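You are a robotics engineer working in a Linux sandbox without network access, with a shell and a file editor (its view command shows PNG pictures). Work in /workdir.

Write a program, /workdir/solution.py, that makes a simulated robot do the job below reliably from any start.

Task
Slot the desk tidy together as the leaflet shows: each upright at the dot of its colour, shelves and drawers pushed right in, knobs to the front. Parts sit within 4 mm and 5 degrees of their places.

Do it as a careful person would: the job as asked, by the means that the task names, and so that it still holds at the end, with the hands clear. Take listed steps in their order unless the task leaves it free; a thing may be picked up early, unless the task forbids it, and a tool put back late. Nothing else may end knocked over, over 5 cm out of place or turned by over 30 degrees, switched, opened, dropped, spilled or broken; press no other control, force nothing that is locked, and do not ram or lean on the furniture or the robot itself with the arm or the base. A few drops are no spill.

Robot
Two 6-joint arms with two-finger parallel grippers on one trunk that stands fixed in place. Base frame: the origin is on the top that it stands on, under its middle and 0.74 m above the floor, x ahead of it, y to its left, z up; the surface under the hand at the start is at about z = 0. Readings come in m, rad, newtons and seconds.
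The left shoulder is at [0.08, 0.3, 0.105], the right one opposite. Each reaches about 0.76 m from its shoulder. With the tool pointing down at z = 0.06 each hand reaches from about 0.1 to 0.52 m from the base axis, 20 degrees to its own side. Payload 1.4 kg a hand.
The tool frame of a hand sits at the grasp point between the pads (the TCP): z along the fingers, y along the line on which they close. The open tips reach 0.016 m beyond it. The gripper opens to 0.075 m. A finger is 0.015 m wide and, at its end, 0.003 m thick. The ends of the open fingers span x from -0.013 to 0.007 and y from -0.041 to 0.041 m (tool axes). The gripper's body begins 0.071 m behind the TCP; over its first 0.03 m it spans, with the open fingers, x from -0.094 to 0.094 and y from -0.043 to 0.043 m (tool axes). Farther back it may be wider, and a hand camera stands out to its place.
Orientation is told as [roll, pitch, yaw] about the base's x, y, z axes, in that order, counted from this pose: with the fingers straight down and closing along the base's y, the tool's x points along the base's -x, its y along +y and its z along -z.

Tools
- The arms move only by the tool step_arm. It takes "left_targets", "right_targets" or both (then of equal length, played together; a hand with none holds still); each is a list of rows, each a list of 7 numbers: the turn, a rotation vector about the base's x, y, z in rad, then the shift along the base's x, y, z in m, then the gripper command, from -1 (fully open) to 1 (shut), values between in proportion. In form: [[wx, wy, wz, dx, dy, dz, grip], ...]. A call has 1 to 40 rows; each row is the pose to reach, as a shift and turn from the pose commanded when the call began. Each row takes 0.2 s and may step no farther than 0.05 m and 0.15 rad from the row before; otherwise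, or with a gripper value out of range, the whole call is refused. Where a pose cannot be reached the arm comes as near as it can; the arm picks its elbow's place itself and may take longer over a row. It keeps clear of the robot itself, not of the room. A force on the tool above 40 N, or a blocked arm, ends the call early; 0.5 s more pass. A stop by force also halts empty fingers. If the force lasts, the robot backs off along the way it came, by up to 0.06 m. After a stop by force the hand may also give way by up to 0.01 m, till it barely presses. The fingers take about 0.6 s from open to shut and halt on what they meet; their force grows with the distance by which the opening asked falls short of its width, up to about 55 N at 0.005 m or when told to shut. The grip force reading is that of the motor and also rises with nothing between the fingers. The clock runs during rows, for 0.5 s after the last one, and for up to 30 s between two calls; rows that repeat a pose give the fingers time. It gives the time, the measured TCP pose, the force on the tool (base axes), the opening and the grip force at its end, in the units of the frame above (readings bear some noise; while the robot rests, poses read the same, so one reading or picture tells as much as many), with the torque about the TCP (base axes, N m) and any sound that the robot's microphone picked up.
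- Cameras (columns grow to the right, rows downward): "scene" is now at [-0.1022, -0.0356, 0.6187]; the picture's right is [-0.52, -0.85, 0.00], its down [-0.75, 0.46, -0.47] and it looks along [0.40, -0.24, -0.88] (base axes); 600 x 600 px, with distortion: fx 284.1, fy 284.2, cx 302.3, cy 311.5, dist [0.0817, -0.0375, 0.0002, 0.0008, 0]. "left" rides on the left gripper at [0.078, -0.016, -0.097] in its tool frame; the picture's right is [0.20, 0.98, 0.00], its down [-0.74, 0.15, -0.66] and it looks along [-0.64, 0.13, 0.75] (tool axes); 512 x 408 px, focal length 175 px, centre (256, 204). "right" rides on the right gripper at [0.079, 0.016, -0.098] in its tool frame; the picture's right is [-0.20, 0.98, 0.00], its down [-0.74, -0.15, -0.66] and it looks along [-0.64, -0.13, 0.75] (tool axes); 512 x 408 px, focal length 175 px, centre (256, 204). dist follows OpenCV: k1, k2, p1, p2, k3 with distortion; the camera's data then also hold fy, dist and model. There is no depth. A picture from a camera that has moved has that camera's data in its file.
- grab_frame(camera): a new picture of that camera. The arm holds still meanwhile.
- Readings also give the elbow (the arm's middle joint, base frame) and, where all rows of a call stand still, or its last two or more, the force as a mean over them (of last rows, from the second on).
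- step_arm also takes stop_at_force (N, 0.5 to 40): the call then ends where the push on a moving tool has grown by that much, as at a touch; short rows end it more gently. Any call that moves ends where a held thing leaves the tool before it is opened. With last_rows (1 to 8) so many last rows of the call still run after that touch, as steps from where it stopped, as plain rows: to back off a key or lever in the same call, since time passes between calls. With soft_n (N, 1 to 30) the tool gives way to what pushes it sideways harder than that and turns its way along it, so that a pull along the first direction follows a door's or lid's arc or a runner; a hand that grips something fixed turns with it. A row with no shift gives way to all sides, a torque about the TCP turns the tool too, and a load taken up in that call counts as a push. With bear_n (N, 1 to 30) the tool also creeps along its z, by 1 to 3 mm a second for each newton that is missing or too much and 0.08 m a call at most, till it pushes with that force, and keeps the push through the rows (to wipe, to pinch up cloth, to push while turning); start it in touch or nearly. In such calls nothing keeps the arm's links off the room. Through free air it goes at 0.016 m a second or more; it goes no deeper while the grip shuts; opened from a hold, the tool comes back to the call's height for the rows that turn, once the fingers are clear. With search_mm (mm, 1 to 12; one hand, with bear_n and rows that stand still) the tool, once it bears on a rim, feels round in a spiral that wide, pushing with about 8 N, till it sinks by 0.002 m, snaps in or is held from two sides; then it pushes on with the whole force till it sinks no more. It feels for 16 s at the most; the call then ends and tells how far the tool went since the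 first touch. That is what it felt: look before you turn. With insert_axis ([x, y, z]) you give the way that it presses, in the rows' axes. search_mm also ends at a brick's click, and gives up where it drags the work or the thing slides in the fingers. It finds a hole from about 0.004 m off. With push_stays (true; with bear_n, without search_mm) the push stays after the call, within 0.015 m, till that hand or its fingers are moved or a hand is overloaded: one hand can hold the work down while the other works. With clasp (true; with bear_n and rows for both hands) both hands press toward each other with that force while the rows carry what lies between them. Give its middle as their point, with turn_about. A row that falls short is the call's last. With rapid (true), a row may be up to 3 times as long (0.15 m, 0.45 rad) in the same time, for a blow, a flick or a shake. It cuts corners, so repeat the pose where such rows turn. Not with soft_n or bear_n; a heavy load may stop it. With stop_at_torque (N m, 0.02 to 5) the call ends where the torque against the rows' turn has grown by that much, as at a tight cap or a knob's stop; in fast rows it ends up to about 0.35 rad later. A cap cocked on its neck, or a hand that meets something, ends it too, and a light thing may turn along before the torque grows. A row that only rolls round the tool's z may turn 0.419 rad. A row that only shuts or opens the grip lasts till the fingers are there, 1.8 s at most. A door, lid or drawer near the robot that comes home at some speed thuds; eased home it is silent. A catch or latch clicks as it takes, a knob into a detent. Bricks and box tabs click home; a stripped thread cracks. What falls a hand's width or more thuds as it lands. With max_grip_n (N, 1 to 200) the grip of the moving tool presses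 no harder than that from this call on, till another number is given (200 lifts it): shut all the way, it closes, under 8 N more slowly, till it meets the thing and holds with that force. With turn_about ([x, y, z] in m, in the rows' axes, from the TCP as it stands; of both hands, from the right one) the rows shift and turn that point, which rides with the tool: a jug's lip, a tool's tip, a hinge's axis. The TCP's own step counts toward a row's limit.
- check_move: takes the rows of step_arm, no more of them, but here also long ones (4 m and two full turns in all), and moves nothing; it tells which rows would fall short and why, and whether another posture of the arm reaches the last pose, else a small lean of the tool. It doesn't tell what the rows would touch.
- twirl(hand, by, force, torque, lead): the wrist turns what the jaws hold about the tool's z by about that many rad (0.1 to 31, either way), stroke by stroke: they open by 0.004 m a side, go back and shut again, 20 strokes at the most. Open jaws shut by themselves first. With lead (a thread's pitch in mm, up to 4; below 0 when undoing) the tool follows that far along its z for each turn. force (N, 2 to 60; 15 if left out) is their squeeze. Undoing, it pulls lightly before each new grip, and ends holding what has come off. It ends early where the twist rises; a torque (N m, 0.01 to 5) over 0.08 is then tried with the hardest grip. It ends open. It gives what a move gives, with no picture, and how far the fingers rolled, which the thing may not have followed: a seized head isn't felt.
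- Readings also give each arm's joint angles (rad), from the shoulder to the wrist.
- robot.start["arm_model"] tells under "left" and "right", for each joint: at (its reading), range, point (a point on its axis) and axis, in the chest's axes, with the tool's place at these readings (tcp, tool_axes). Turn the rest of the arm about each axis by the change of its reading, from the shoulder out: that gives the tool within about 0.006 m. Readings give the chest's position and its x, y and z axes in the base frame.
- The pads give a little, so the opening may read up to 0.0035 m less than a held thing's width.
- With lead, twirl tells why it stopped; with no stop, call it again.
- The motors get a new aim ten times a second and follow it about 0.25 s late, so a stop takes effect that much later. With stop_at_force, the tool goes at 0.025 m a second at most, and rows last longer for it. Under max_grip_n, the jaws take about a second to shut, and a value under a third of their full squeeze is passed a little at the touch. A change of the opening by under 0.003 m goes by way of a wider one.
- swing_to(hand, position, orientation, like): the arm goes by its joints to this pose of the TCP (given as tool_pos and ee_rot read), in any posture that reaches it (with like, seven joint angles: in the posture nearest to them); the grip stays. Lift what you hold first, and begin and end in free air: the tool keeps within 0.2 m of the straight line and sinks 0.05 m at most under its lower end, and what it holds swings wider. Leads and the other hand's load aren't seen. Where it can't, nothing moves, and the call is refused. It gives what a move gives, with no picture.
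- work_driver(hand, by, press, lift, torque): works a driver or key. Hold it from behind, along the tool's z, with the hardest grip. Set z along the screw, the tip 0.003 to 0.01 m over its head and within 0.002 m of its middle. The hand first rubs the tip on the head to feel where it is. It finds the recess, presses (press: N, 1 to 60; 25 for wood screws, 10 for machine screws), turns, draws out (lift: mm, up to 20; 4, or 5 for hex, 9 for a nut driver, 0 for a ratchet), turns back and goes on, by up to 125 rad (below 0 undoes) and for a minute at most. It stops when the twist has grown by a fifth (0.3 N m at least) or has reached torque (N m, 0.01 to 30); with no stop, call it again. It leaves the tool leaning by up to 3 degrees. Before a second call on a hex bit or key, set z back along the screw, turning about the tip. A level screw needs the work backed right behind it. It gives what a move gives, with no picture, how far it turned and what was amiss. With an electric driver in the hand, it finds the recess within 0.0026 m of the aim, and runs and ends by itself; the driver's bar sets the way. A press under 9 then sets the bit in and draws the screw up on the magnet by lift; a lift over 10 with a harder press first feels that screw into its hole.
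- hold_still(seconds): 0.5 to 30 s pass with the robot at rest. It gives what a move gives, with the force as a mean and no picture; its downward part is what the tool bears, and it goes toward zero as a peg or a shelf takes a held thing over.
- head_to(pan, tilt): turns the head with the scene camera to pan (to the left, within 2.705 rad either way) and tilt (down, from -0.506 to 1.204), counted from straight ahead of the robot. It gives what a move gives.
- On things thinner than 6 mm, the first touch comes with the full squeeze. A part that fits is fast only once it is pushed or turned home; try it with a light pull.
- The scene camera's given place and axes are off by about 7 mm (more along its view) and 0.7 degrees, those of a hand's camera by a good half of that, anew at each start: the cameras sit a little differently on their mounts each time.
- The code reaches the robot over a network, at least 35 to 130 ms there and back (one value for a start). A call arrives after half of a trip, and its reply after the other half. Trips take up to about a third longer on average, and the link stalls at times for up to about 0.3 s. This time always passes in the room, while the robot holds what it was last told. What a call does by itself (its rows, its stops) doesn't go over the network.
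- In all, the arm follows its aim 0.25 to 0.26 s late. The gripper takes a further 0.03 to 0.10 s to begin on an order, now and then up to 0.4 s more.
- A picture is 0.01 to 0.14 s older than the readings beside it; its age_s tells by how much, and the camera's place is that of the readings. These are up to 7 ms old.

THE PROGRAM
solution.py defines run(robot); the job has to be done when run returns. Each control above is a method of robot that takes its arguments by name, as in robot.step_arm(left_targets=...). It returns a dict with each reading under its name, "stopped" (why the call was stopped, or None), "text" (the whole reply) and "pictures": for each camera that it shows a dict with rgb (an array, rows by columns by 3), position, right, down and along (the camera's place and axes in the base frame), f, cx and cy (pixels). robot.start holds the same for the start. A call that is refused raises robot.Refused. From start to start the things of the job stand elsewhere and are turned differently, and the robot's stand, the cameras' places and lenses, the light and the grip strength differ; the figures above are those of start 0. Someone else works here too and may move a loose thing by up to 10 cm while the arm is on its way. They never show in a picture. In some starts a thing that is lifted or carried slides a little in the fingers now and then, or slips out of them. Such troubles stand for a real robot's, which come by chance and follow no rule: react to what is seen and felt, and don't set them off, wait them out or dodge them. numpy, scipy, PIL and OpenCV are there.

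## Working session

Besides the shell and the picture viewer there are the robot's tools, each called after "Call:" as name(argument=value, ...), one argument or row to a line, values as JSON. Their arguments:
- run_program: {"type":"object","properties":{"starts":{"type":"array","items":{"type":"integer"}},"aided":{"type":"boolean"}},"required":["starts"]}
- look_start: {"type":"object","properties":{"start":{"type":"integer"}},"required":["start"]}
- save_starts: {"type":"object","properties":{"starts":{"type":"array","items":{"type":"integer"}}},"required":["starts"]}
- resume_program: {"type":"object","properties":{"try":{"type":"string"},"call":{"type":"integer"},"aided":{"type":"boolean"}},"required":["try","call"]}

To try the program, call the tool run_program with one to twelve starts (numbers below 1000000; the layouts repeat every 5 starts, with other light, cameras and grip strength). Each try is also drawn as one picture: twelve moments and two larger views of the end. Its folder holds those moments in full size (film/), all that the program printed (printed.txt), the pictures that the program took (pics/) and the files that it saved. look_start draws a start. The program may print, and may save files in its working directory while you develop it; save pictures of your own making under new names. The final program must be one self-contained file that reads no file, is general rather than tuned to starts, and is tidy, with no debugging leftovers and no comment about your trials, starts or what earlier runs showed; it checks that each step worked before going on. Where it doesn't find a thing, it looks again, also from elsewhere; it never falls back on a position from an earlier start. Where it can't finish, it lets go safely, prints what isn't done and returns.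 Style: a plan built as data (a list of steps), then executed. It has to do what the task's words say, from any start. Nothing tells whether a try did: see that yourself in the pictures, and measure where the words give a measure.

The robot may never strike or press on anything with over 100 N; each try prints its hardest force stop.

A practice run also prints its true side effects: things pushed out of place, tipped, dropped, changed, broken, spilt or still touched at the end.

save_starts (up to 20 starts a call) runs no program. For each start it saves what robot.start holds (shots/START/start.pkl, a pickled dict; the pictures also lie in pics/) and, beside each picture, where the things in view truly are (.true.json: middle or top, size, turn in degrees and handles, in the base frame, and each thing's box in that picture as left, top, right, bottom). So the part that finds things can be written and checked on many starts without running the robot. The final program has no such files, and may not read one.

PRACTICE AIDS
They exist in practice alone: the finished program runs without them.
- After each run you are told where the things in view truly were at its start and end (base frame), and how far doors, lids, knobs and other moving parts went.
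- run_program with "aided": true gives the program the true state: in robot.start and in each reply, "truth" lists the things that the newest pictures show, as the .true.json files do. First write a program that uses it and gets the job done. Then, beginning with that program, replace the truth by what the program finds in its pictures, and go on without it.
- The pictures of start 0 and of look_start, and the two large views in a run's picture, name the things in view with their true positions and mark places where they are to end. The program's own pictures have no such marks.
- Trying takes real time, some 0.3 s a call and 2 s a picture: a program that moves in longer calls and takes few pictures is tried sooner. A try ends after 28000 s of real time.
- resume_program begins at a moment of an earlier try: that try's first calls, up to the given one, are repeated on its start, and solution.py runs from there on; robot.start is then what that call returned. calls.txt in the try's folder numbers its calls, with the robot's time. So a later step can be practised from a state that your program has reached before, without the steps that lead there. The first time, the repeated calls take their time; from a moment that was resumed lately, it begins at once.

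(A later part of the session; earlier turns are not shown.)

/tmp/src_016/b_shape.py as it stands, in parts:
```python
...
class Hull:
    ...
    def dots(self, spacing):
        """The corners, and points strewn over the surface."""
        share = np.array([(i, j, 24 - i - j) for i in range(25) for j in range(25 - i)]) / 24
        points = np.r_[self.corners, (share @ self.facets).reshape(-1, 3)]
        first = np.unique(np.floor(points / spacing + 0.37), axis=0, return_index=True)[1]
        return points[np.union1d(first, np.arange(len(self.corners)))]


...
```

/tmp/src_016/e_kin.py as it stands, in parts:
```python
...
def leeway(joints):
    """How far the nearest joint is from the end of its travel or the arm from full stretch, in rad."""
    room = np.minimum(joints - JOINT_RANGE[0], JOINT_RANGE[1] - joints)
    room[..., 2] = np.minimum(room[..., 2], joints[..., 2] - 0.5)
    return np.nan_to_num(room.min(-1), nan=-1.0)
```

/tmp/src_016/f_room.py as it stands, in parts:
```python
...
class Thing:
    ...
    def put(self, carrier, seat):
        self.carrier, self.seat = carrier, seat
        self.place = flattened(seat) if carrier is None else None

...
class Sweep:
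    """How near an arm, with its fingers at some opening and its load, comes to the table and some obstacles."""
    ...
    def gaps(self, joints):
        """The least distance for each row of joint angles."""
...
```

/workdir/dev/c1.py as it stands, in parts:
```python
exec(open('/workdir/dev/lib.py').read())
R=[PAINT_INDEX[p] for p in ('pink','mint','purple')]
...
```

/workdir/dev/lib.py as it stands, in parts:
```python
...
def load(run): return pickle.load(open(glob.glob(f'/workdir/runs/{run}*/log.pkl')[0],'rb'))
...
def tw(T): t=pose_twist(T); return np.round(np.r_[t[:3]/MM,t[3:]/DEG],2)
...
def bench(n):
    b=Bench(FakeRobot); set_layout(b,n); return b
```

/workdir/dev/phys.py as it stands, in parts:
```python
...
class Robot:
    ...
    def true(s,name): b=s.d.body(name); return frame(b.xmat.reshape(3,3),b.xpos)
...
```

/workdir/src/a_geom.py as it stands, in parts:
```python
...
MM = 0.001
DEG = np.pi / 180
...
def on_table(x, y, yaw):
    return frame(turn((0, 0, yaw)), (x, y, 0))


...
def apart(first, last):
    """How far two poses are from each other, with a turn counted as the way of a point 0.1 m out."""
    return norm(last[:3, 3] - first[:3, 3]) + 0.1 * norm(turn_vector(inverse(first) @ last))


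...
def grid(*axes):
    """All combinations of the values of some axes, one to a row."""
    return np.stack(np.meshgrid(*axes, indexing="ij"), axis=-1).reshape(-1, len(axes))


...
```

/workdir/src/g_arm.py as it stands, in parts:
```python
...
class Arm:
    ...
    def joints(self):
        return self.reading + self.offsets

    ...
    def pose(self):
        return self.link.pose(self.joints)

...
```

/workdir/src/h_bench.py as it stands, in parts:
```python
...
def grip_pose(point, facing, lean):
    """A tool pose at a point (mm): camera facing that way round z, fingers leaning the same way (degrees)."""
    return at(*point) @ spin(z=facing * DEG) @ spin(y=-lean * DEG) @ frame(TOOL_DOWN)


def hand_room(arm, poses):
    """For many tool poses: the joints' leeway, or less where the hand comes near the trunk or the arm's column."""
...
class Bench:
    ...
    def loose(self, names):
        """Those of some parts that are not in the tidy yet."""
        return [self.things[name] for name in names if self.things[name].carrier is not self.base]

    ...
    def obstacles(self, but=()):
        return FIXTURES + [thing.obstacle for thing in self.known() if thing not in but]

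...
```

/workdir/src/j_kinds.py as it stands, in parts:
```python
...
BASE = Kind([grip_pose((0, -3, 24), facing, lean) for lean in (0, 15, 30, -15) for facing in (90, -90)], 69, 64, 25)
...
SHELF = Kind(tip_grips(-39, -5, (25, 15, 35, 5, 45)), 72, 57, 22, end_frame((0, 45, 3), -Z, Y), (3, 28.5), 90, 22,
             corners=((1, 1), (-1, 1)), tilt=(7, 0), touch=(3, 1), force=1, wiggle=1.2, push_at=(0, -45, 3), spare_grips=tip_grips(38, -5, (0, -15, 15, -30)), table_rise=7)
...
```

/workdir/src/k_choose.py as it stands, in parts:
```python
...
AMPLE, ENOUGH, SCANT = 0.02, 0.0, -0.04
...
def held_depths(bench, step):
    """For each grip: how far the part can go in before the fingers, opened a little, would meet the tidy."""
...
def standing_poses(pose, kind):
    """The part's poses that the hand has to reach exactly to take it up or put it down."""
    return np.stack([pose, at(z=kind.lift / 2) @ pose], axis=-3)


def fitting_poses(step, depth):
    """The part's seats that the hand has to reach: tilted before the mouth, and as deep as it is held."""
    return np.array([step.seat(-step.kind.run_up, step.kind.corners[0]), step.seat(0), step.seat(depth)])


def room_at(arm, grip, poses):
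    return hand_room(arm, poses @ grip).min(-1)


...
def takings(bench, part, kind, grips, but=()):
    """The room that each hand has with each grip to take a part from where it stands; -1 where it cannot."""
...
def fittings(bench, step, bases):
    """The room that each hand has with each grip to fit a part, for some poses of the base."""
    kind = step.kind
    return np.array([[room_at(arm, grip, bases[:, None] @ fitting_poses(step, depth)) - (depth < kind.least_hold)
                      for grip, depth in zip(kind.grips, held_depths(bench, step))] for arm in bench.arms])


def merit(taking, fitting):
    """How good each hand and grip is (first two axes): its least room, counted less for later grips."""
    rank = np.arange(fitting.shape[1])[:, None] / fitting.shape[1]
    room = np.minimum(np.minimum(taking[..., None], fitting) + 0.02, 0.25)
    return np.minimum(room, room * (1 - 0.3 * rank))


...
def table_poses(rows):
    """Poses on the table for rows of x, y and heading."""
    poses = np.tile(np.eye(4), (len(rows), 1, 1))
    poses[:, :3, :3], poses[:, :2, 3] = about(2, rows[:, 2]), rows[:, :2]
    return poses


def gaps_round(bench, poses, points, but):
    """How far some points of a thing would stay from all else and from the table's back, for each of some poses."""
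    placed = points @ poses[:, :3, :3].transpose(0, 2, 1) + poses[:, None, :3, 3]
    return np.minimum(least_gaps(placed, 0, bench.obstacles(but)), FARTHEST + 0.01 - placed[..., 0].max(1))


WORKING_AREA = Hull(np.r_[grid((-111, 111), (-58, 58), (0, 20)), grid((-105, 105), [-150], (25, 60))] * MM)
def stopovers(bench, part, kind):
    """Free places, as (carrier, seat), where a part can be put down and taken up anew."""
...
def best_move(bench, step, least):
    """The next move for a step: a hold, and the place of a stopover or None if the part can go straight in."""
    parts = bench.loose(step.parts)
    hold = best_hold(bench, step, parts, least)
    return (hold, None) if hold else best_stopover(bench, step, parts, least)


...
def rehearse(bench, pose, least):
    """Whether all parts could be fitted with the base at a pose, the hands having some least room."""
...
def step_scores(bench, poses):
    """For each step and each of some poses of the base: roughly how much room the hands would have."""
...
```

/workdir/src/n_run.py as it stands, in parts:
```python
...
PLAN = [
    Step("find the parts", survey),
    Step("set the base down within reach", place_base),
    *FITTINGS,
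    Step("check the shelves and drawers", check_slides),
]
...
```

View /workdir/runs/016_start0/film.png

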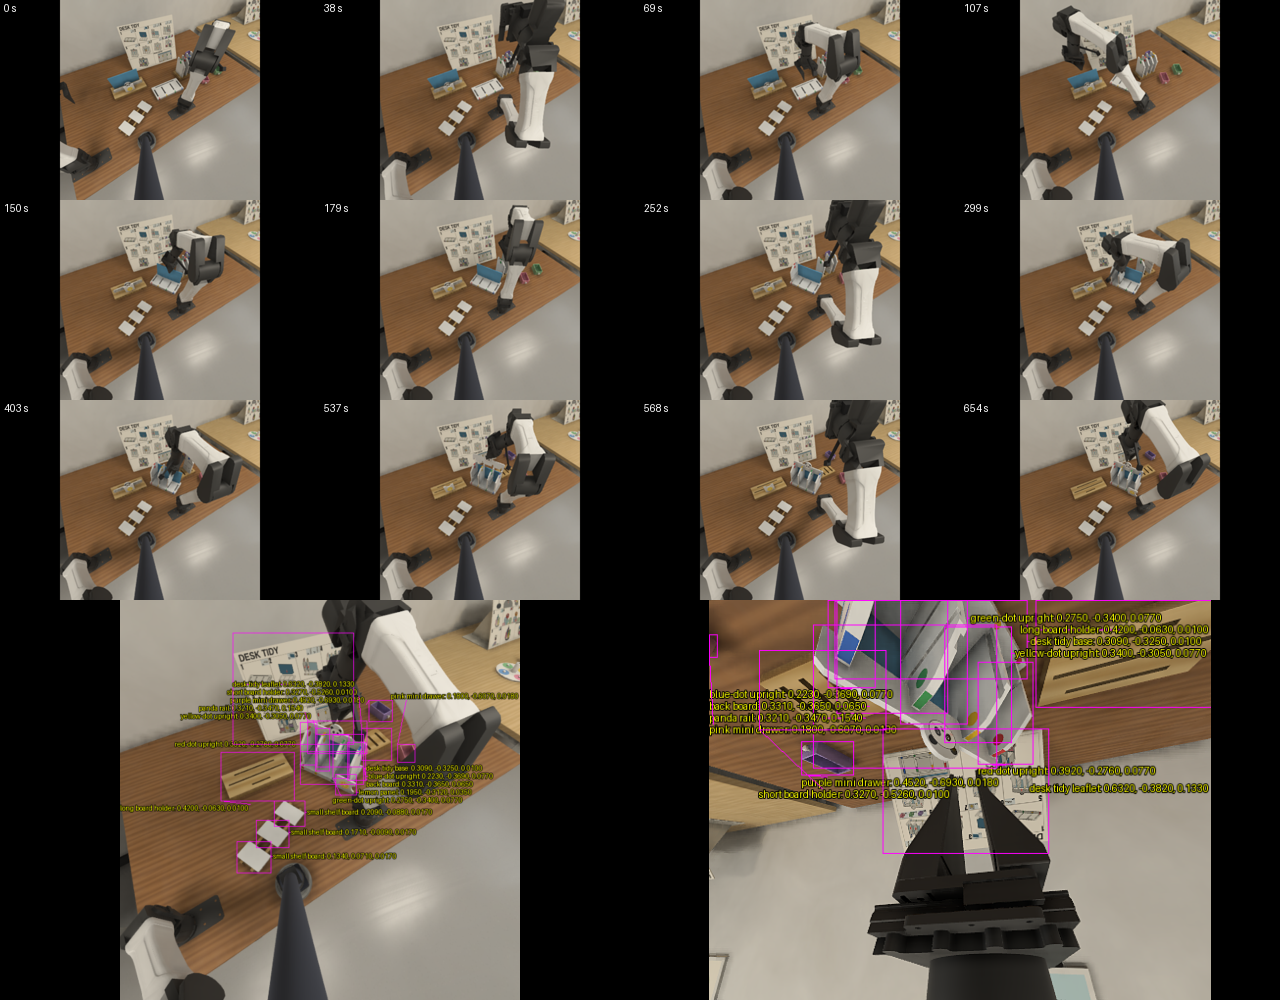

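```bash
cd /workdir; cat > dev/k2.py <<'EOF'
exec(open('/workdir/dev/lib.py').read())
DEBUG=None
n=int(sys.argv[1]); x,y,w=map(float,sys.argv[2:5]); k=int(sys.argv[5])
b=bench(n); b.base.put(None,on_table(x*MM,y*MM,w*DEG))
for st in PLAN[2:k]:
    m=best_move(b,st,ENOUGH); p=m[0].part if m else b.loose(st.parts)[0]; p.put(b.base,st.home)
st=PLAN[k]; K=st.kind
print('depths',held_depths(b,st)); print('fit',fittings(b,st,b.base.pose[None])[...,0])
G=[*K.grips,*K.spare_grips]
for p in b.loose(st.parts):
    print(p.name,tw(p.pose)); print(takings(b,p,K,G)); print('raw',np.array([[room_at(a,g,standing_poses(p.pose,K)) for g in G] for a in b.arms]))
    if K is SHELF:
      for c,s in stopovers(b,p,K): print(c.name,tw(c.pose@s)[[0,1,5]],np.array([[room_at(a,g,standing_poses(c.pose@s,K)) for g in G] for a in b.arms]).round(2).tolist())
print(best_move(b,st,ENOUGH))
EOF
python3 dev/k2.py 0 295 -339 -150 11 | cut -c1-220
```

```text
   0.0 hold stand the back board in the base back board right 5 14 0.23
   0.0 hold stand the red upright at its dot red upright right 0 14 0.25
   0.0 hold stand the yellow upright at its dot yellow upright right 0 14 0.23
   0.0 hold stand the green upright at its dot green upright right 0 14 0.25
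   0.0 hold stand the blue upright at its dot blue upright right 0 14 0.18
   0.0 hold slot the panda rail over the uprights panda rail right 11 14 0.19
   0.0 hold slide the lemon panel down the middle lemon panel right 1 76 0.14
   0.0 hold push in the left shelf shelf 3 right 0 58 0.25
   0.0 hold push in the lower right shelf shelf 2 left 4 76 0.15
   0.0 stopover shelf 2 left 0.17 [389.4  -16.33  20.    -0.    -0.   -93.  ]
depths [72, 66, 74, 62, 76]
fit [[-1.   -1.   -1.   -1.   -1.  ]
 [-0.02  0.07 -0.22  0.09 -0.46]]
shelf 1 [133.81  70.76  14.     0.     0.   -65.  ]
[[-1.   -1.   -1.   -1.   -1.    0.27  0.36  0.14  0.49]
 [-1.   -1.   -1.   -1.   -1.    0.27  0.05  0.14 -1.  ]]
raw [[-0.2  -0.15 -0.18 -0.08 -0.29  0.27  0.36  0.14  0.49]
 [-0.17 -0.14 -0.15 -0.08 -0.18  0.27  0.05  0.14 -1.  ]]
shelf rest [133.81  70.76 -65.  ] [[-0.2, -0.15, -0.18, -0.08, -0.29, 0.27, 0.36, 0.14, 0.49], [-0.17, -0.14, -0.15, -0.08, -0.18, 0.27, 0.05, 0.14, -1.0]]
shelf rest [171.  -9. -65.] [[0.15, 0.17, 0.02, 0.2, -0.14, 0.41, 0.51, 0.31, 0.44], [0.02, 0.04, 0.02, 0.08, 0.02, 0.34, 0.2, 0.23, -0.1]]
shelf rest [208.19 -88.76 -65.  ] [[0.21, 0.31, 0.1, 0.37, -0.05, 0.39, 0.36, 0.38, 0.28], [0.31, 0.33, 0.26, 0.38, 0.19, 0.53, 0.27, 0.45, -0.01]]
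long holder [389.4  -16.33 -93.  ] [[0.72, 0.56, 0.66, 0.35, 0.61, -1.0, -1.0, 0.4, -1.0], [0.69, 0.59, 0.66, 0.41, 0.62, 0.02, -1.0, 0.48, -1.0]]
long holder [387.05 -61.27 -93.  ] [[0.66, 0.45, 0.69, 0.22, 0.64, -1.0, -1.0, 0.04, -1.0], [0.54, 0.66, 0.49, 0.48, 0.47, 0.19, -1.0, 0.57, -1.0]]
long holder [ 384.69 -106.21  -93.  ] [[0.52, 0.29, 0.73, -1.0, 0.7, -1.0, -1.0, -1.0, -1.0], [0.52, 0.56, 0.37, 0.53, 0.29, 0.28, -0.21, 0.64, -1.0]]
short holder [ 299. -481.  -90.] [[-1.0, -1.0, -1.0, -1.0, -1.0, -1.0, -1.0, -1.0, -1.0], [0.32, 0.35, 0.29, 0.35, 0.23, 0.47, 0.18, 0.38, -0.13]]
short holder [ 299. -526.  -90.] [[-1.0, -1.0, -1.0, -1.0, -1.0, -1.0, -1.0, -1.0, -1.0], [0.44, 0.47, 0.42, 0.5, 0.4, 0.42, 0.13, 0.53, -0.21]]
short holder [ 299. -571.  -90.] [[-1.0, -1.0, -1.0, -1.0, -1.0, -1.0, -1.0, -1.0, -1.0], [0.62, 0.65, 0.61, 0.54, 0.59, 0.36, 0.05, 0.64, -0.42]]
None
```

```bash
cd /workdir; cat >> dev/k2.py <<'EOF'
p=b.loose(st.parts)[0]
for a in b.arms:
  for i,g in enumerate(K.grips):
    P=b.base.pose@fitting_poses(st,held_depths(b,st)[i]); q=a.link.joints(P@g)
    if leeway(q).min()>-.1:
        print(a.hand,i,'leeway',leeway(q),'room',hand_room(a,P@g),'gaps',Sweep(a,b.obstacles([p]),K.opening*MM).gaps(q),'own',Sweep(a,[],K.opening*MM).gaps(q)); print(q[0])
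EOF
python3 dev/k2.py 0 295 -339 -150 11 | tail -7| cut -c1-220; python3 dev/k2.py 0 310 -324 -150 11 | tail -7| cut -c1-220
```

```text
None
right 0 leeway [-0.02  0.02  0.26] room [-0.02  0.02  0.1 ] gaps [-0.01 -0.    0.  ] own [-0.01 -0.    0.02]
[ 0.88 -0.52  2.32  1.56  2.09  1.99]
right 1 leeway [0.07 0.08 0.24] room [0.07 0.08 0.12] gaps [-0.01  0.    0.  ] own [-0.01  0.    0.03]
[ 0.63 -0.6   2.32  1.47  1.95  1.69]
right 3 leeway [0.13 0.11 0.21] room [0.09 0.1  0.17] gaps [-0.    0.01  0.  ] own [-0.    0.01  0.03]
[ 0.35 -0.62  2.32  1.41  1.78  1.4 ]
[1.42 0.48 1.57 0.23 1.86 0.24]
right 0 leeway [0.03 0.06 0.27] room [0.03 0.06 0.16] gaps [0.   0.01 0.  ] own [0.   0.01 0.03]
[ 0.87 -0.43  2.27  1.51  2.09  1.97]
right 1 leeway [0.11 0.12 0.25] room [0.11 0.12 0.18] gaps [0.   0.01 0.  ] own [0.   0.01 0.04]
[ 0.65 -0.51  2.28  1.43  1.95  1.71]
right 3 leeway [0.16 0.15 0.22] room [0.15 0.15 0.2 ] gaps [0.01 0.02 0.  ] own [0.01 0.02 0.04]
[ 0.42 -0.53  2.28  1.37  1.78  1.46]
```

Call:
save_starts(
  starts=[20,25,30,35,40,45,50,55],
)

```text
shots/20: start.pkl, pics/000_scene.true.json, pics/000_right.true.json, pics/000_left.true.json
shots/25: start.pkl, pics/000_scene.true.json, pics/000_right.true.json, pics/000_left.true.json
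start 30: the simulator could not run this start; take another
start 35: the simulator could not run this start; take another
start 40: the simulator could not run this start; take another
start 45: the simulator could not run this start; take another
shots/50: start.pkl, pics/000_scene.true.json, pics/000_right.true.json, pics/000_left.true.json
shots/55: start.pkl, pics/000_scene.true.json, pics/000_right.true.json, pics/000_left.true.json
```

```bash
cd /workdir; cat > dev/k3.py <<'EOF'
exec(open('/workdir/dev/lib.py').read())
DEBUG=open('/dev/null','w')
b=bench(int(sys.argv[1])); base=b.base; now=base.pose
poses=table_poses(grid(np.arange(0.22,0.42,0.015),np.arange(-0.6,0.6,0.015),np.arange(-180,0,7.5)*DEG))
gaps=gaps_round(b,poses,WORKING_AREA.dots(0.02),[base]); poses=poses[gaps>.01]
t=time.time(); sc=step_scores(b,poses); print(len(poses),time.time()-t)
putting=np.array([[room_at(arm,g,standing_poses(poses,BASE)) for g in BASE.grips] for arm in b.arms])
car=merit(takings(b,base,BASE,BASE.grips),putting).max((0,1))
tot=sc.min(0)+.3*sc.mean(0); done=[]
for i in np.argsort(-tot)[:3000]:
    if all(apart(poses[i],poses[j])>.05 for j in done) and len(done)<14:
        done.append(i); print(tw(poses[i])[[0,1,5]],round(tot[i],2),'carry',round(car[i],2),sc[:,i].round(2),rehearse(b,poses[i],AMPLE),flush=True)
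EOF
python3 dev/k3.py 0 | sed 's/\[ */[/g; s/ *\]/]/g; s/  */ /g'
```

```text
6025 5.050940990447998
[325. 180. -52.5] 0.27 carry 0.03 [0.2 0.22 0.22 0.22 0.23 0.22 0.25 0.24 0.25 0.25 0.25 0.25 0.24] True
[325. 210. -37.5] 0.27 carry 0.03 [0.2 0.22 0.22 0.22 0.22 0.22 0.25 0.25 0.25 0.25 0.25 0.25 0.24] True
[325. 255. -22.5] 0.27 carry -0.98 [0.2 0.22 0.22 0.22 0.22 0.22 0.25 0.25 0.22 0.22 0.25 0.25 0.24] True
[295. 210. -60.] 0.27 carry 0.03 [0.2 0.21 0.22 0.22 0.22 0.2 0.23 0.22 0.24 0.25 0.24 0.25 0.23] True
[310. 255. -45.] 0.27 carry -0.98 [0.2 0.21 0.22 0.22 0.22 0.2 0.23 0.22 0.25 0.24 0.24 0.25 0.24] True
[325. 300. -15.] 0.25 carry -0.98 [0.2 0.22 0.21 0.21 0.21 0.22 0.25 0.22 0.19 0.2 0.24 0.2 0.2] True
[310. 345. -22.5] 0.24 carry -0.98 [0.2 0.21 0.21 0.21 0.21 0.2 0.2 0.18 0.24 0.24 0.2 0.2 0.2] False
[310. 300. -37.5] 0.23 carry -0.98 [0.2 0.21 0.21 0.22 0.22 0.2 0.21 0.16 0.24 0.24 0.2 0.25 0.24] True
[295. 270. -7.5] 0.19 carry -0.98 [0.13 0.22 0.22 0.22 0.21 0.2 0.18 0.25 0.22 0.16 0.25 0.24 0.21] True
[280. 240. -30.] 0.18 carry 0.03 [0.15 0.22 0.22 0.22 0.22 0.2 0.12 0.19 0.25 0.25 0.24 0.25 0.24] True
[265. 255. -52.5] 0.18 carry -0.98 [0.2 0.21 0.22 0.22 0.22 0.2 0.12 0.16 0.24 0.25 0.18 0.25 0.23] False
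[280. 300. -22.5] 0.18 carry -0.98 [0.13 0.21 0.22 0.22 0.22 0.2 0.12 0.22 0.22 0.2 0.24 0.25 0.24] True
[250. 360. -15.] 0.18 carry -0.98 [0.18 0.21 0.21 0.21 0.21 0.13 0.12 0.16 0.24 0.2 0.2 0.2 0.2] False
[250. 285. -37.5] 0.17 carry -0.98 [0.12 0.21 0.22 0.22 0.22 0.11 0.12 0.22 0.25 0.22 0.24 0.25 0.24] True
```

```bash
cd /workdir; cat > /tmp/k4.py <<'EOF'
exec(open('/workdir/dev/lib.py').read())
DEBUG=open('/dev/null','w')
b=bench(0); a=b.arms[1]
L=(0,8,15,22,30,38,45); G=[grip_pose((0,-3,24),90,l) for l in L]
print(L); print(takings(b,b.base,BASE,G)[1]); print(np.array([room_at(a,g,standing_poses(b.base.pose,BASE)) for g in G]))
for p in ((325,180,-52.5),(325,210,-37.5),(295,210,-60),(310,195,-52.5)):
    P=on_table(p[0]*MM,p[1]*MM,p[2]*DEG); print(p,np.array([room_at(a,g,standing_poses(P,BASE)) for g in G]))
for n in (1,2,3,4):
    b=bench(n); print(n,takings(b,b.base,BASE,BASE.grips).round(2).tolist())
import json
for s in (20,25,50,55):
    d=json.load(open(f'/workdir/shots/{s}/pics/000_scene.true.json')); L=d if isinstance(d,list) else d.get('things',d); print(s,[(t['name'][:12],t['centre'][:2]) for t in L if 'base' in t['name'] or 'holder' in t['name'] or 'leaf' in t['name']])
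    st=pickle.load(open(f'/workdir/shots/{s}/start.pkl','rb')); print(st['left_tool_pos'],st['right_tool_pos'],st['head pan, tilt'])
EOF
python3 /tmp/k4.py; for n in 1 4; do python3 dev/k3.py $n | head -6 | sed 's/\[ */[/g; s/ *\]/]/g; s/  */ /g'; done
```

```text
(0, 8, 15, 22, 30, 38, 45)
[ 0.16  0.11  0.07  0.04  0.01 -1.   -1.  ]
[ 0.16  0.11  0.07  0.04  0.01 -0.01 -0.02]
(325, 180, -52.5) [-1.   -1.   -1.    0.05  0.5   0.75  0.73]
(325, 210, -37.5) [-1.   -1.   -1.   -1.    0.27  0.64  0.8 ]
(295, 210, -60) [-1.   -1.   -1.   -1.    0.24  0.57  0.71]
(310, 195, -52.5) [-1.   -1.   -1.   -1.    0.42  0.72  0.7 ]
1 [[0.53, 0.03, 0.5, -1.0, 0.39, -1.0, 0.35, 0.16], [0.05, -1.0, 0.47, -1.0, 0.56, -1.0, -1.0, -1.0]]
2 [[0.51, 0.01, 0.41, -1.0, 0.35, -1.0, 0.39, 0.16], [0.28, 0.03, 0.48, -1.0, 0.4, -1.0, -0.0, 0.12]]
3 [[0.4, -1.0, 0.33, -1.0, 0.3, -1.0, 0.37, -0.03], [0.21, 0.18, 0.4, 0.07, 0.51, -1.0, -1.0, 0.27]]
4 [[0.41, -1.0, 0.33, -1.0, 0.28, -1.0, 0.3, -1.0], [0.27, 0.29, 0.29, 0.25, 0.27, 0.15, -1.0, 0.3]]
20 [('desk tidy ba', [0.257, -0.309]), ('short board ', [0.327, -0.526]), ('long board h', [0.42, -0.063])]
[0.3972, 0.2948, 0.1176] [0.1632, -0.5389, 0.1229] [-0.524, 1.019]
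25 [('desk tidy ba', [0.257, -0.309]), ('short board ', [0.327, -0.526]), ('long board h', [0.42, -0.063])]
[0.3973, 0.2949, 0.1174] [0.1631, -0.5402, 0.1288] [-0.555, 0.974]
50 [('desk tidy ba', [0.257, -0.309]), ('short board ', [0.327, -0.527]), ('long board h', [0.42, -0.063])]
[0.397, 0.2947, 0.1175] [0.1602, -0.5424, 0.1242] [-0.483, 0.929]
55 [('desk tidy ba', [0.257, -0.309]), ('short board ', [0.327, -0.526]), ('long board h', [0.42, -0.063])]
[0.3971, 0.2949, 0.1174] [0.1632, -0.5403, 0.1289] [-0.564, 1.1]
1317 1.537348747253418
[295. 135. -7.5] 0.14 carry 0.23 [0.24 0.23 0.23 0.23 0.22 0.21 0.14 0.08 0.08 0.08 0.16 0.25 0.25] False
[235. 135. -7.5] 0.14 carry 0.23 [0.2 0.23 0.23 0.23 0.23 0.19 0.14 0.08 0.08 0.08 0.16 0.25 0.25] False
[265. 165. -15.] 0.14 carry 0.25 [0.21 0.23 0.23 0.23 0.22 0.19 0.14 0.08 0.08 0.08 0.16 0.25 0.25] False
[325. 165. -15.] 0.14 carry 0.25 [0.2 0.23 0.22 0.22 0.22 0.19 0.14 0.08 0.08 0.08 0.16 0.25 0.25] False
[325. 150. -45.] 0.14 carry 0.25 [0.15 0.22 0.22 0.23 0.23 0.11 0.14 0.09 0.13 0.1 0.09 0.25 0.25] True
2012 2.1170670986175537
[295. 90. -15.] 0.14 carry 0.23 [0.22 0.23 0.13 0.21 0.18 0.23 0.25 0.08 0.08 0.08 0.16 0.19 0.25] False
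[235. 120. -7.5] 0.14 carry 0.23 [0.22 0.23 0.13 0.21 0.18 0.22 0.25 0.08 0.08 0.08 0.16 0.19 0.25] False
[325. 45. -37.5] 0.14 carry 0.25 [0.2 0.23 0.14 0.21 0.18 0.22 0.25 0.08 0.08 0.08 0.16 0.19 0.25] False
[325. 60. -7.5] 0.14 carry 0.23 [0.22 0.25 0.14 0.21 0.18 0.22 0.25 0.08 0.08 0.08 0.16 0.19 0.25] False
[340. 15. -60.] 0.13 carry 0.25 [0.16 0.23 0.14 0.24 0.22 0.22 0.25 0.24 0.11 0.08 0.09 0.19 0.23] FalseTraceback (most recent call last):
  File "/workdir/dev/k3.py", line 12, in <module>
    done.append(i); print(tw(poses[i])[[0,1,5]],round(tot[i],2),'carry',round(car[i],2),sc[:,i].round(2),rehearse(b,poses[i],AMPLE),flush=True)
                    ~~~~~^^^^^^^^^^^^^^^^^^^^^^^^^^^^^^^^^^^^^^^^^^^^^^^^^^^^^^^^^^^^^^^^^^^^^^^^^^^^^^^^^^^^^^^^^^^^^^^^^^^^^^^^^^^^^^^^^^^^^^
BrokenPipeError: [Errno 32] Broken pipe
Exception ignored on flushing sys.stdout:
BrokenPipeError: [Errno 32] Broken pipe
Traceback (most recent call last):
  File "/workdir/dev/k3.py", line 12, in <module>
    done.append(i); print(tw(poses[i])[[0,1,5]],round(tot[i],2),'carry',round(car[i],2),sc[:,i].round(2),rehearse(b,poses[i],AMPLE),flush=True)
                    ~~~~~^^^^^^^^^^^^^^^^^^^^^^^^^^^^^^^^^^^^^^^^^^^^^^^^^^^^^^^^^^^^^^^^^^^^^^^^^^^^^^^^^^^^^^^^^^^^^^^^^^^^^^^^^^^^^^^^^^^^^^
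BrokenPipeError: [Errno 32] Broken pipe
Exception ignored on flushing sys.stdout:
BrokenPipeError: [Errno 32] Broken pipe
```

```bash
cd /workdir; ls; wc -l src/*; cat dev/build.sh; cat dev/e4.py; cat dev/prelude.py
```

```text
dev
pics
runs
shots
solution.py
src
start0
v
   104 src/a_geom.py
   194 src/b_shape.py
    93 src/c_parts.py
   307 src/d_vision.py
    83 src/e_kin.py
   169 src/f_room.py
   196 src/g_arm.py
   269 src/h_bench.py
    56 src/i_survey.py
    95 src/j_kinds.py
   253 src/k_choose.py
   144 src/l_handle.py
   275 src/m_tuck.py
    86 src/n_run.py
  2324 total
#!/bin/bash
cd /workdir; cat src/[a-y]_*.py dev/prelude.py "$@" > solution.py
PEEK = False
def peek(t, tag, play=None):
    a = t.hold.arm; F = t.mouth[:3, :3].T @ a.force * t.signs; m = t.measured; seen = ''
    if PEEK and play != 0:
        with supposing(t.bench):
            view = a.look(); b = t.bench; r = b.base
            fit = Fit(view, b.group(r, r.pose), freedom(view.pose, 2, 0.6), b.strangers(r), 8)
            r.seat = fit.motion @ r.pose
            refit_held(b, t.hold, view); seen = t.measured
    debug(f'  > {tag:8s}', m, 'F', F.round(1), 'seen', seen)
_run = run
def run(robot):
    try: _run(robot)
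    finally: save_log()
def peek_push(b, a, step, depth): debug('  > nudge', round(depth, 1), ((b.base.pose @ step.mouth)[:3, :3].T @ a.force).round(1))
import pickle, sys
np.set_printoptions(precision=2, suppress=True, linewidth=170)
LOG = []
def tw(T):
    t = pose_twist(T); return np.round(np.r_[t[:3] / MM, t[3:] / DEG], 2)
NOW = [0]
DEBUG = open('debug.txt', 'w', buffering=1) if __name__ != '__main__' and 'STUB' not in globals() else None
np.set_printoptions(legacy='1.25')
def debug(*a): print(f'{NOW[0]:6.1f}', *a, file=DEBUG)
NAMES = {}
def keep(tag, view, bodies, others, fit=None):
    if not hasattr(view, 'kept'): view.kept = cv2.imencode('.jpg', view.rgb.round().astype(np.uint8), [cv2.IMWRITE_JPEG_QUALITY, 96])[1]
    LOG.append(dict(tag=tag, t=NOW[0], rgb=view.kept, focal=view.focal, centre=view.centre, dist=view.dist, read=view.read, pose=view.pose.copy(), blind=np.packbits(view.blind),
        bodies=[(NAMES.get(id(s)), p) for s, p in bodies], others=[(NAMES.get(id(s)), p) for s, p in others], motion=None if fit is None else fit.motion, quality=None if fit is None else fit.quality))
TRACE = []
def trace(a):
    r = a.reply; h = a.hand; NOW[0] = r['t']
    if r['stopped'] or 'reach' in r['text'] or 'sound' in r['text'] or 'heard' in r['text']: debug('NOTE', r['stopped'], [l for l in r['text'].split('\n') if not l.startswith(('left_', 'right_', 'chest', 'head', 't:'))])
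    TRACE.append(dict(hand=h, t=r['t'], aim=a.aim.copy(), reading=a.reading.copy(), way=a.way.copy(), force=a.force.copy(), torque=np.array(r[h + '_torque']), q=np.array(r[h + '_joint angles']), pos=np.array(r[h+'_tool_pos']), text=r['text'][:400]))
def which_layout(robot):
    L = robot.start.get('truth', [dict(name='desk tidy base', centre=(0.247, 0.114))])
    while isinstance(L, dict): L = L.get('things') or L.get('scene') or sum((v if isinstance(v, list) else [] for v in L.values()), [])
    c = [t['centre'] for t in L if t['name'] == 'desk tidy base'][0]
    return int(np.argmin([np.hypot(c[0] - x, c[1] - y) for x, y, _ in LAYOUTS['base']]))
def save_log():
    pickle.dump(TRACE, open('trace.pkl', 'wb'))
    pickle.dump(LOG, open('log.pkl', 'wb'))
TRUE = {'desk tidy base': 'base', 'long board holder': 'long holder', 'short board holder': 'short holder', 'desk tidy leaflet': 'leaflet',
        'pink mini drawer': 'pink drawer', 'green mini drawer': 'mint drawer', 'purple mini drawer': 'purple drawer'}
LAYOUTS = {'base': [(0.257,-0.309,-95),(0.297,0.102,-74),(0.248,0.089,-84),(0.247,0.114,-91),(0.259,0.105,-112)],
 'long holder': [(0.42,-0.063,-93),(0.387,0.402,-89),(0.416,0.364,-94),(0.421,0.387,-90),(0.386,0.404,-75)],
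 'short holder': [(0.327,-0.526,-90),(0.318,-0.13,-65),(0.2,-0.143,-88),(0.235,-0.119,-73),(0.146,-0.13,-68)],
 'shelf rest': [(0.171,-0.009,-65),(0.194,0.38,-69),(0.24,0.366,-85),(0.223,0.405,-77),(0.192,0.385,-101)],
 'pink drawer': [(0.18,-0.607,-117),(0.205,-0.274,-92),(0.224,-0.276,-92),(0.22,-0.269,-87),(0.237,-0.275,-94)],
 'mint drawer': [(0.194,-0.76,-120),(0.276,-0.393,-54),(0.199,-0.367,-89),(0.197,-0.368,-118),(0.254,-0.379,-55)],
 'purple drawer': [(0.452,-0.693,-85),(0.416,-0.303,-103),(0.362,-0.252,-83),(0.405,-0.18,-102),(0.48,-0.176,-73)]}
def set_layout(b, n):
    T = b.things
    NAMES.update({id(t.shape): k for k, t in T.items()})
    for k, v in LAYOUTS.items():
        T[k].put(None, on_table(v[n][0], v[n][1], v[n][2] * DEG) @ shift(y=0.006 * ('drawer' in k)))
    for c, x in (('green', -57), ('red', -19), ('blue', 19), ('yellow', 57)): T[c + ' upright'].put(T['short holder'], shift(x * MM))
_kit = unpacked_kit
def unpacked_kit():
    things = _kit(); NAMES.update({id(t.shape): k for k, t in things.items()}); return things

def checkpoint(b, number):
    if 'STUB' in globals(): return ''
    name = lambda c: None if c is None else getattr(c, 'name', None) or c.hand
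    state = dict(number=number, t=NOW[0], things={k: (name(t.carrier), t.seat, t.place) for k, t in b.things.items()}, fitted={PLAN.index(s): p.name for s, p in b.fitted.items()}, doubt=b.doubt.matrix, head=(b.head.read, b.head.fix),
                 arms=[{k: v for k, v in vars(a).items() if k not in ('robot', 'link', 'reply')} for a in b.arms])
    pickle.dump(state, open(f'state{number}.pkl', 'wb')); return ''
def restore(b, state):
    owners = {**b.things, **{a.hand: a for a in b.arms}, None: None}
    for k, (c, seat, place) in state['things'].items(): t = b.things[k]; t.carrier, t.seat, t.place = owners[c], seat, place
    b.fitted = {PLAN[k]: b.things[p] for k, p in state['fitted'].items()}
    b.doubt.matrix = state['doubt']; b.head.read, b.head.fix = state['head']
    for a, v in zip(b.arms, state['arms']): vars(a).update(v)
```

```bash
cd /workdir; cat src/k_choose.py
```

```text
# ---------------------------------------------------------------- choosing hands, grips and places

AMPLE, ENOUGH, SCANT = 0.02, 0.0, -0.04
FARTHEST = 0.45


@dataclass(eq=False)
class Hold:
    """A hand and its grip on a part, and how deep the part can be held in its slot.

    Once the part is taken, origin is the carrier and seat that it came from, and first_seat its pose in the hand.
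    """

    arm: Arm
    part: Thing
    kind: Kind
    grip: np.ndarray
    depth: float = 0
    origin: tuple = None
    first_seat: np.ndarray = None

    @property
    def is_firm(self):
        return abs(self.arm.opening / MM - self.kind.thickness + 0.7) < 2.5


def built_before(bench, step):
    """What stands in the base when a step comes up, in the base's frame."""
    earlier = [(bench.things[done.parts[0]].shape.hull, done.home) for done in FITTINGS[:FITTINGS.index(step)]]
    return [(bench.base.shape.hull, np.eye(4)), *earlier]


@cache
def held_depths(bench, step):
    """For each grip: how far the part can go in before the fingers, opened a little, would meet the tidy."""
    kind, depths = step.kind, np.r_[0:step.kind.depth:2, step.kind.depth]
    skin, found = gripper_skin(kind.thickness + 8), []
    for grip in kind.grips:
        gaps = least_gaps(np.array([apply(step.seat(depth) @ grip, skin) for depth in depths]), 0, built_before(bench, step))
        found.append(np.r_[-1, depths][np.argmin(np.r_[gaps, 0] > 2.5 * MM)])
    return found


def standing_poses(pose, kind):
    """The part's poses that the hand has to reach exactly to take it up or put it down."""
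    return np.stack([pose, at(z=kind.lift / 2) @ pose], axis=-3)


def fitting_poses(step, depth):
    """The part's seats that the hand has to reach: tilted before the mouth, and as deep as it is held."""
    return np.array([step.seat(-step.kind.run_up, step.kind.corners[0]), step.seat(0), step.seat(depth)])


def room_at(arm, grip, poses):
    return hand_room(arm, poses @ grip).min(-1)


def is_clear(bench, hold, poses, margin, but=()):
    """Whether the open hand stays off everything else at some poses of the part."""
    sweep = Sweep(hold.arm, bench.obstacles([hold.part, *but]), hold.kind.opening * MM)
    return sweep.gaps(hold.arm.link.joints(poses @ hold.grip)).min() > margin


def takings(bench, part, kind, grips, but=()):
    """The room that each hand has with each grip to take a part from where it stands; -1 where it cannot."""
    poses, rooms = standing_poses(part.pose, kind), np.full((2, len(grips)), -1.0)
    for (a, arm), (g, grip) in product(enumerate(bench.arms), enumerate(grips)):
        room = room_at(arm, grip, poses)
        if room > SCANT and is_clear(bench, Hold(arm, part, kind, grip), poses, MM, but):
            rooms[a, g] = room
    return rooms


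def fittings(bench, step, bases):
    """The room that each hand has with each grip to fit a part, for some poses of the base."""
    kind = step.kind
    return np.array([[room_at(arm, grip, bases[:, None] @ fitting_poses(step, depth)) - (depth < kind.least_hold)
                      for grip, depth in zip(kind.grips, held_depths(bench, step))] for arm in bench.arms])


def merit(taking, fitting):
    """How good each hand and grip is (first two axes): its least room, counted less for later grips."""
    rank = np.arange(fitting.shape[1])[:, None] / fitting.shape[1]
    room = np.minimum(np.minimum(taking[..., None], fitting) + 0.02, 0.25)
    return np.minimum(room, room * (1 - 0.3 * rank))


def best_hold(bench, step, parts, least, anywhere=False):
    """The best way to take one of some parts from where it stands (or from anywhere) into its place."""
    kind, options = step.kind, []
    fitting = fittings(bench, step, bench.base.pose[None])
    for part in parts:
        taking = np.ones(fitting.shape[:2]) if anywhere else takings(bench, part, kind, kind.grips)
        options += [(score, Hold(bench.arms[a], part, kind, kind.grips[g], held_depths(bench, step)[g]))
                    for (a, g, _), score in np.ndenumerate(merit(taking, fitting)) if score > least]
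    for score, hold in sorted(options, key=lambda option: -option[0]):
        if is_clear(bench, hold, bench.base.pose @ fitting_poses(step, hold.depth)[:2], 4 * MM):
            debug("hold", step.title, hold.part.name, hold.arm.hand, [g is hold.grip for g in kind.grips].index(True), hold.depth, round(score, 2))
            return hold
    return None


def table_poses(rows):
    """Poses on the table for rows of x, y and heading."""
    poses = np.tile(np.eye(4), (len(rows), 1, 1))
    poses[:, :3, :3], poses[:, :2, 3] = about(2, rows[:, 2]), rows[:, :2]
    return poses


def gaps_round(bench, poses, points, but):
    """How far some points of a thing would stay from all else and from the table's back, for each of some poses."""
    placed = points @ poses[:, :3, :3].transpose(0, 2, 1) + poses[:, None, :3, 3]
    return np.minimum(least_gaps(placed, 0, bench.obstacles(but)), FARTHEST + 0.01 - placed[..., 0].max(1))


WORKING_AREA = Hull(np.r_[grid((-111, 111), (-58, 58), (0, 20)), grid((-105, 105), [-150], (25, 60))] * MM)


def stopovers(bench, part, kind):
    """Free places, as (carrier, seat), where a part can be put down and taken up anew."""
    if kind is SHELF:
        places = [(bench.things["shelf rest"], at(x, 0, 14)) for x in (-88, 0, 88)]
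        places += [(bench.things[name], at(x, y, 20)) for name, y in (("long holder", -33), ("short holder", -28))
                   for x in (-45, 0, 45)]
        return [(carrier, seat) for carrier, seat in places
                if gaps_round(bench, (carrier.pose @ seat)[None], part.shape.hull.dots(0.01), [part, carrier])[0] > 0.015]
    if kind is DRAWER:
        poses = table_poses(grid(np.arange(0.15, 0.42, 0.02), np.arange(-0.6, 0.6, 0.02), np.arange(-135, -44, 22.5) * DEG))
        poses = poses[gaps_round(bench, poses, part.shape.hull.dots(0.02), [part]) > 0.025]
        return [(None, pose) for pose in poses[WORKING_AREA.distance(apply(inverse(bench.base.pose), poses[:, :3, 3])) > 0.07]]
    return []


def best_stopover(bench, step, parts, least):
    """A hold, a carrier and a seat by way of which one of some parts can get to its place."""
    kind, options = step.kind, []
    fitting = fittings(bench, step, bench.base.pose[None])
    for part in parts:
        places = stopovers(bench, part, kind)
        if not places:
            continue
        grips = [at(z=kind.table_rise * (part.carrier is None)) @ grip for grip in (*kind.grips, *kind.spare_grips)]
        poses = np.array([seat if carrier is None else carrier.pose @ seat for carrier, seat in places])
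        there = np.array([[room_at(arm, grip, standing_poses(poses, kind)) for grip in grips] for arm in bench.arms])
        onward = np.minimum(there[:, :len(kind.grips)] - 0.02, fitting + 0.02).max((0, 1))
        score = np.minimum(np.minimum(takings(bench, part, kind, grips)[..., None] + 0.02, there), onward).clip(max=0.25)
        score = np.minimum(score, score * (1 - 0.5 * norm(poses[:, :3, 3] - part.pose[:3, 3])))
        options += [(score[a, g, p], Hold(bench.arms[a], part, kind, grips[g]), places[p], poses[p])
                    for a, g, p in np.argwhere(score > least)]
    for score, hold, place, pose in sorted(options, key=lambda option: -option[0])[:60]:
        with supposing(bench):
            hold.part.put(*place)
            if is_clear(bench, hold, standing_poses(pose, kind), MM) and best_hold(bench, step, [hold.part], least):
                debug("stopover", hold.part.name, hold.arm.hand, round(score, 2), tw(pose))
                return hold, place
    return None


def best_move(bench, step, least):
    """The next move for a step: a hold, and the place of a stopover or None if the part can go straight in."""
    parts = bench.loose(step.parts)
    hold = best_hold(bench, step, parts, least)
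    return (hold, None) if hold else best_stopover(bench, step, parts, least)


@contextmanager
def supposing(bench):
    """Lets things be moved in thought only."""
    before = [(thing, dict(vars(thing))) for thing in bench.things.values()]
    try:
        yield
    finally:
        for thing, state in before:
            vars(thing).update(state)


def fingertip_pushes(bench, step, part, depth, least):
    """Hands and tool poses (in the part's frame) with which the shut fingertips can push it from a depth to home."""
    kind, way, options = step.kind, step.kind.end[:3, 2], []
    seats = np.array([step.seat(depth - 12), step.seat((depth + kind.depth) / 2), step.seat(kind.depth + 1)])
    for facing, lean, roll in product(range(0, 360, 30), range(0, 61, 10), (0, 45, -45, 90, -90)):
        tool = grip_pose(kind.push_at - 5 * Z * kind.slides_level, facing, lean) @ spin(z=roll * DEG) @ at(z=-16)
        tip = apply(tool, grid((-6, 6), (-3, 3), [16]) * MM)
        tool = shift(*way * (np.dot(kind.push_at, way) * MM - (tip @ way).max())) @ tool
        for arm in bench.arms:
            room = room_at(arm, tool, bench.base.pose @ seats)
            if room > least + 0.04:
                options.append((min(room, 0.2) + 0.15 * tool[:3, 2] @ way - 0.0004 * abs(roll), arm, tool))
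    for score, arm, tool in sorted(options, key=lambda option: -option[0]):
        shank = gripper_skin(0)[gripper_skin(0)[:, 2] < 0]
        if part.shape.hull.distance(apply(tool, shank)).min() > -MM and \
                Sweep(arm, bench.obstacles([part]), 0).gaps(arm.link.joints(bench.base.pose @ seats @ tool)).min() > 2 * MM:
            debug("push", arm.hand, round(score, 2), tool[:3, 2], tool[:3, 0])
            yield arm, tool


def rehearse(bench, pose, least):
    """Whether all parts could be fitted with the base at a pose, the hands having some least room."""
    with supposing(bench):
        bench.base.put(None, pose)
        for step in FITTINGS:
            hold, stopover = best_move(bench, step, least) or (None, None)
            if stopover:
                hold = best_hold(bench, step, [hold.part], least, anywhere=True)
            if hold is None:
                debug("rehearsal fails", step.title, tw(pose))
                return False
            hold.part.put(bench.base, step.home)
            if hold.depth < step.kind.depth and not any(fingertip_pushes(bench, step, hold.part, hold.depth, least)):
                debug("rehearsal fails to push", step.title, tw(pose))
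                return False
    return True


def step_scores(bench, poses):
    """For each step and each of some poses of the base: roughly how much room the hands would have."""
    scores, gone = [], [bench.base]
    for step in FITTINGS:
        kind, fitting, parts = step.kind, fittings(bench, step, poses), bench.loose(step.parts)
        taking = np.array([takings(bench, part, kind, [*kind.grips, *kind.spare_grips], gone) for part in parts])
        score = merit(taking[..., :len(kind.grips)].max(0), fitting).max((0, 1))
        if kind.spare_grips:
            share = np.where(taking.max(2).min(0) > 0, 0.6, 0.35)
            score = np.maximum(score, (share[:, None] * fitting.max(1).clip(max=0.3)).max(0) - 0.02)
        scores.append(score)
        gone += parts
    return np.array(scores)


def best_base_pose(bench):
    """A hold on the base and a free pose for it at which the hands have most room for all steps."""
    base, now = bench.base, bench.base.pose
    poses = table_poses(grid(np.arange(0.22, 0.4, 0.015), now[1, 3] + np.arange(-0.3, 0.3, 0.015), np.arange(-150, -22, 7.5) * DEG))
    gaps = gaps_round(bench, poses, WORKING_AREA.dots(0.02), [base])
    poses, gaps = poses[gaps > 0.01], gaps[gaps > 0.01]
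    putting = np.array([[room_at(arm, grip, standing_poses(poses, BASE)) for grip in BASE.grips] for arm in bench.arms])
    carrying = merit(takings(bench, base, BASE, BASE.grips), putting).reshape(2 * len(BASE.grips), len(poses))
    scores = step_scores(bench, poses)
    total = scores.min(0) + 0.3 * scores.mean(0) + np.minimum(gaps, 0.03)
    total -= 0.2 * np.array([apart(now, pose) for pose in poses]) + (carrying.max(0) < 0.02)
    total -= 0.05 * (poses[:, :3, 0] @ now[:3, 0] < np.cos(27 * DEG))
    best = []
    for index in np.argsort(-total)[:400]:
        if len(best) < 10 and total[index] > -0.1 and all(apart(poses[index], poses[other]) > 0.025 for other in best):
            best.append(index)
    for least, index in product((AMPLE, ENOUGH), best):
        debug("base pose", tw(poses[index]), round(total[index], 3), round(gaps[index], 3), scores[:, index])
        if rehearse(bench, poses[index], least):
            a, g = divmod(carrying[:, index].argmax(), len(BASE.grips))
            return Hold(bench.arms[a], base, BASE, BASE.grips[g]), poses[index]
    raise Trouble("there is no place for the base at which the hands reach all parts")
```

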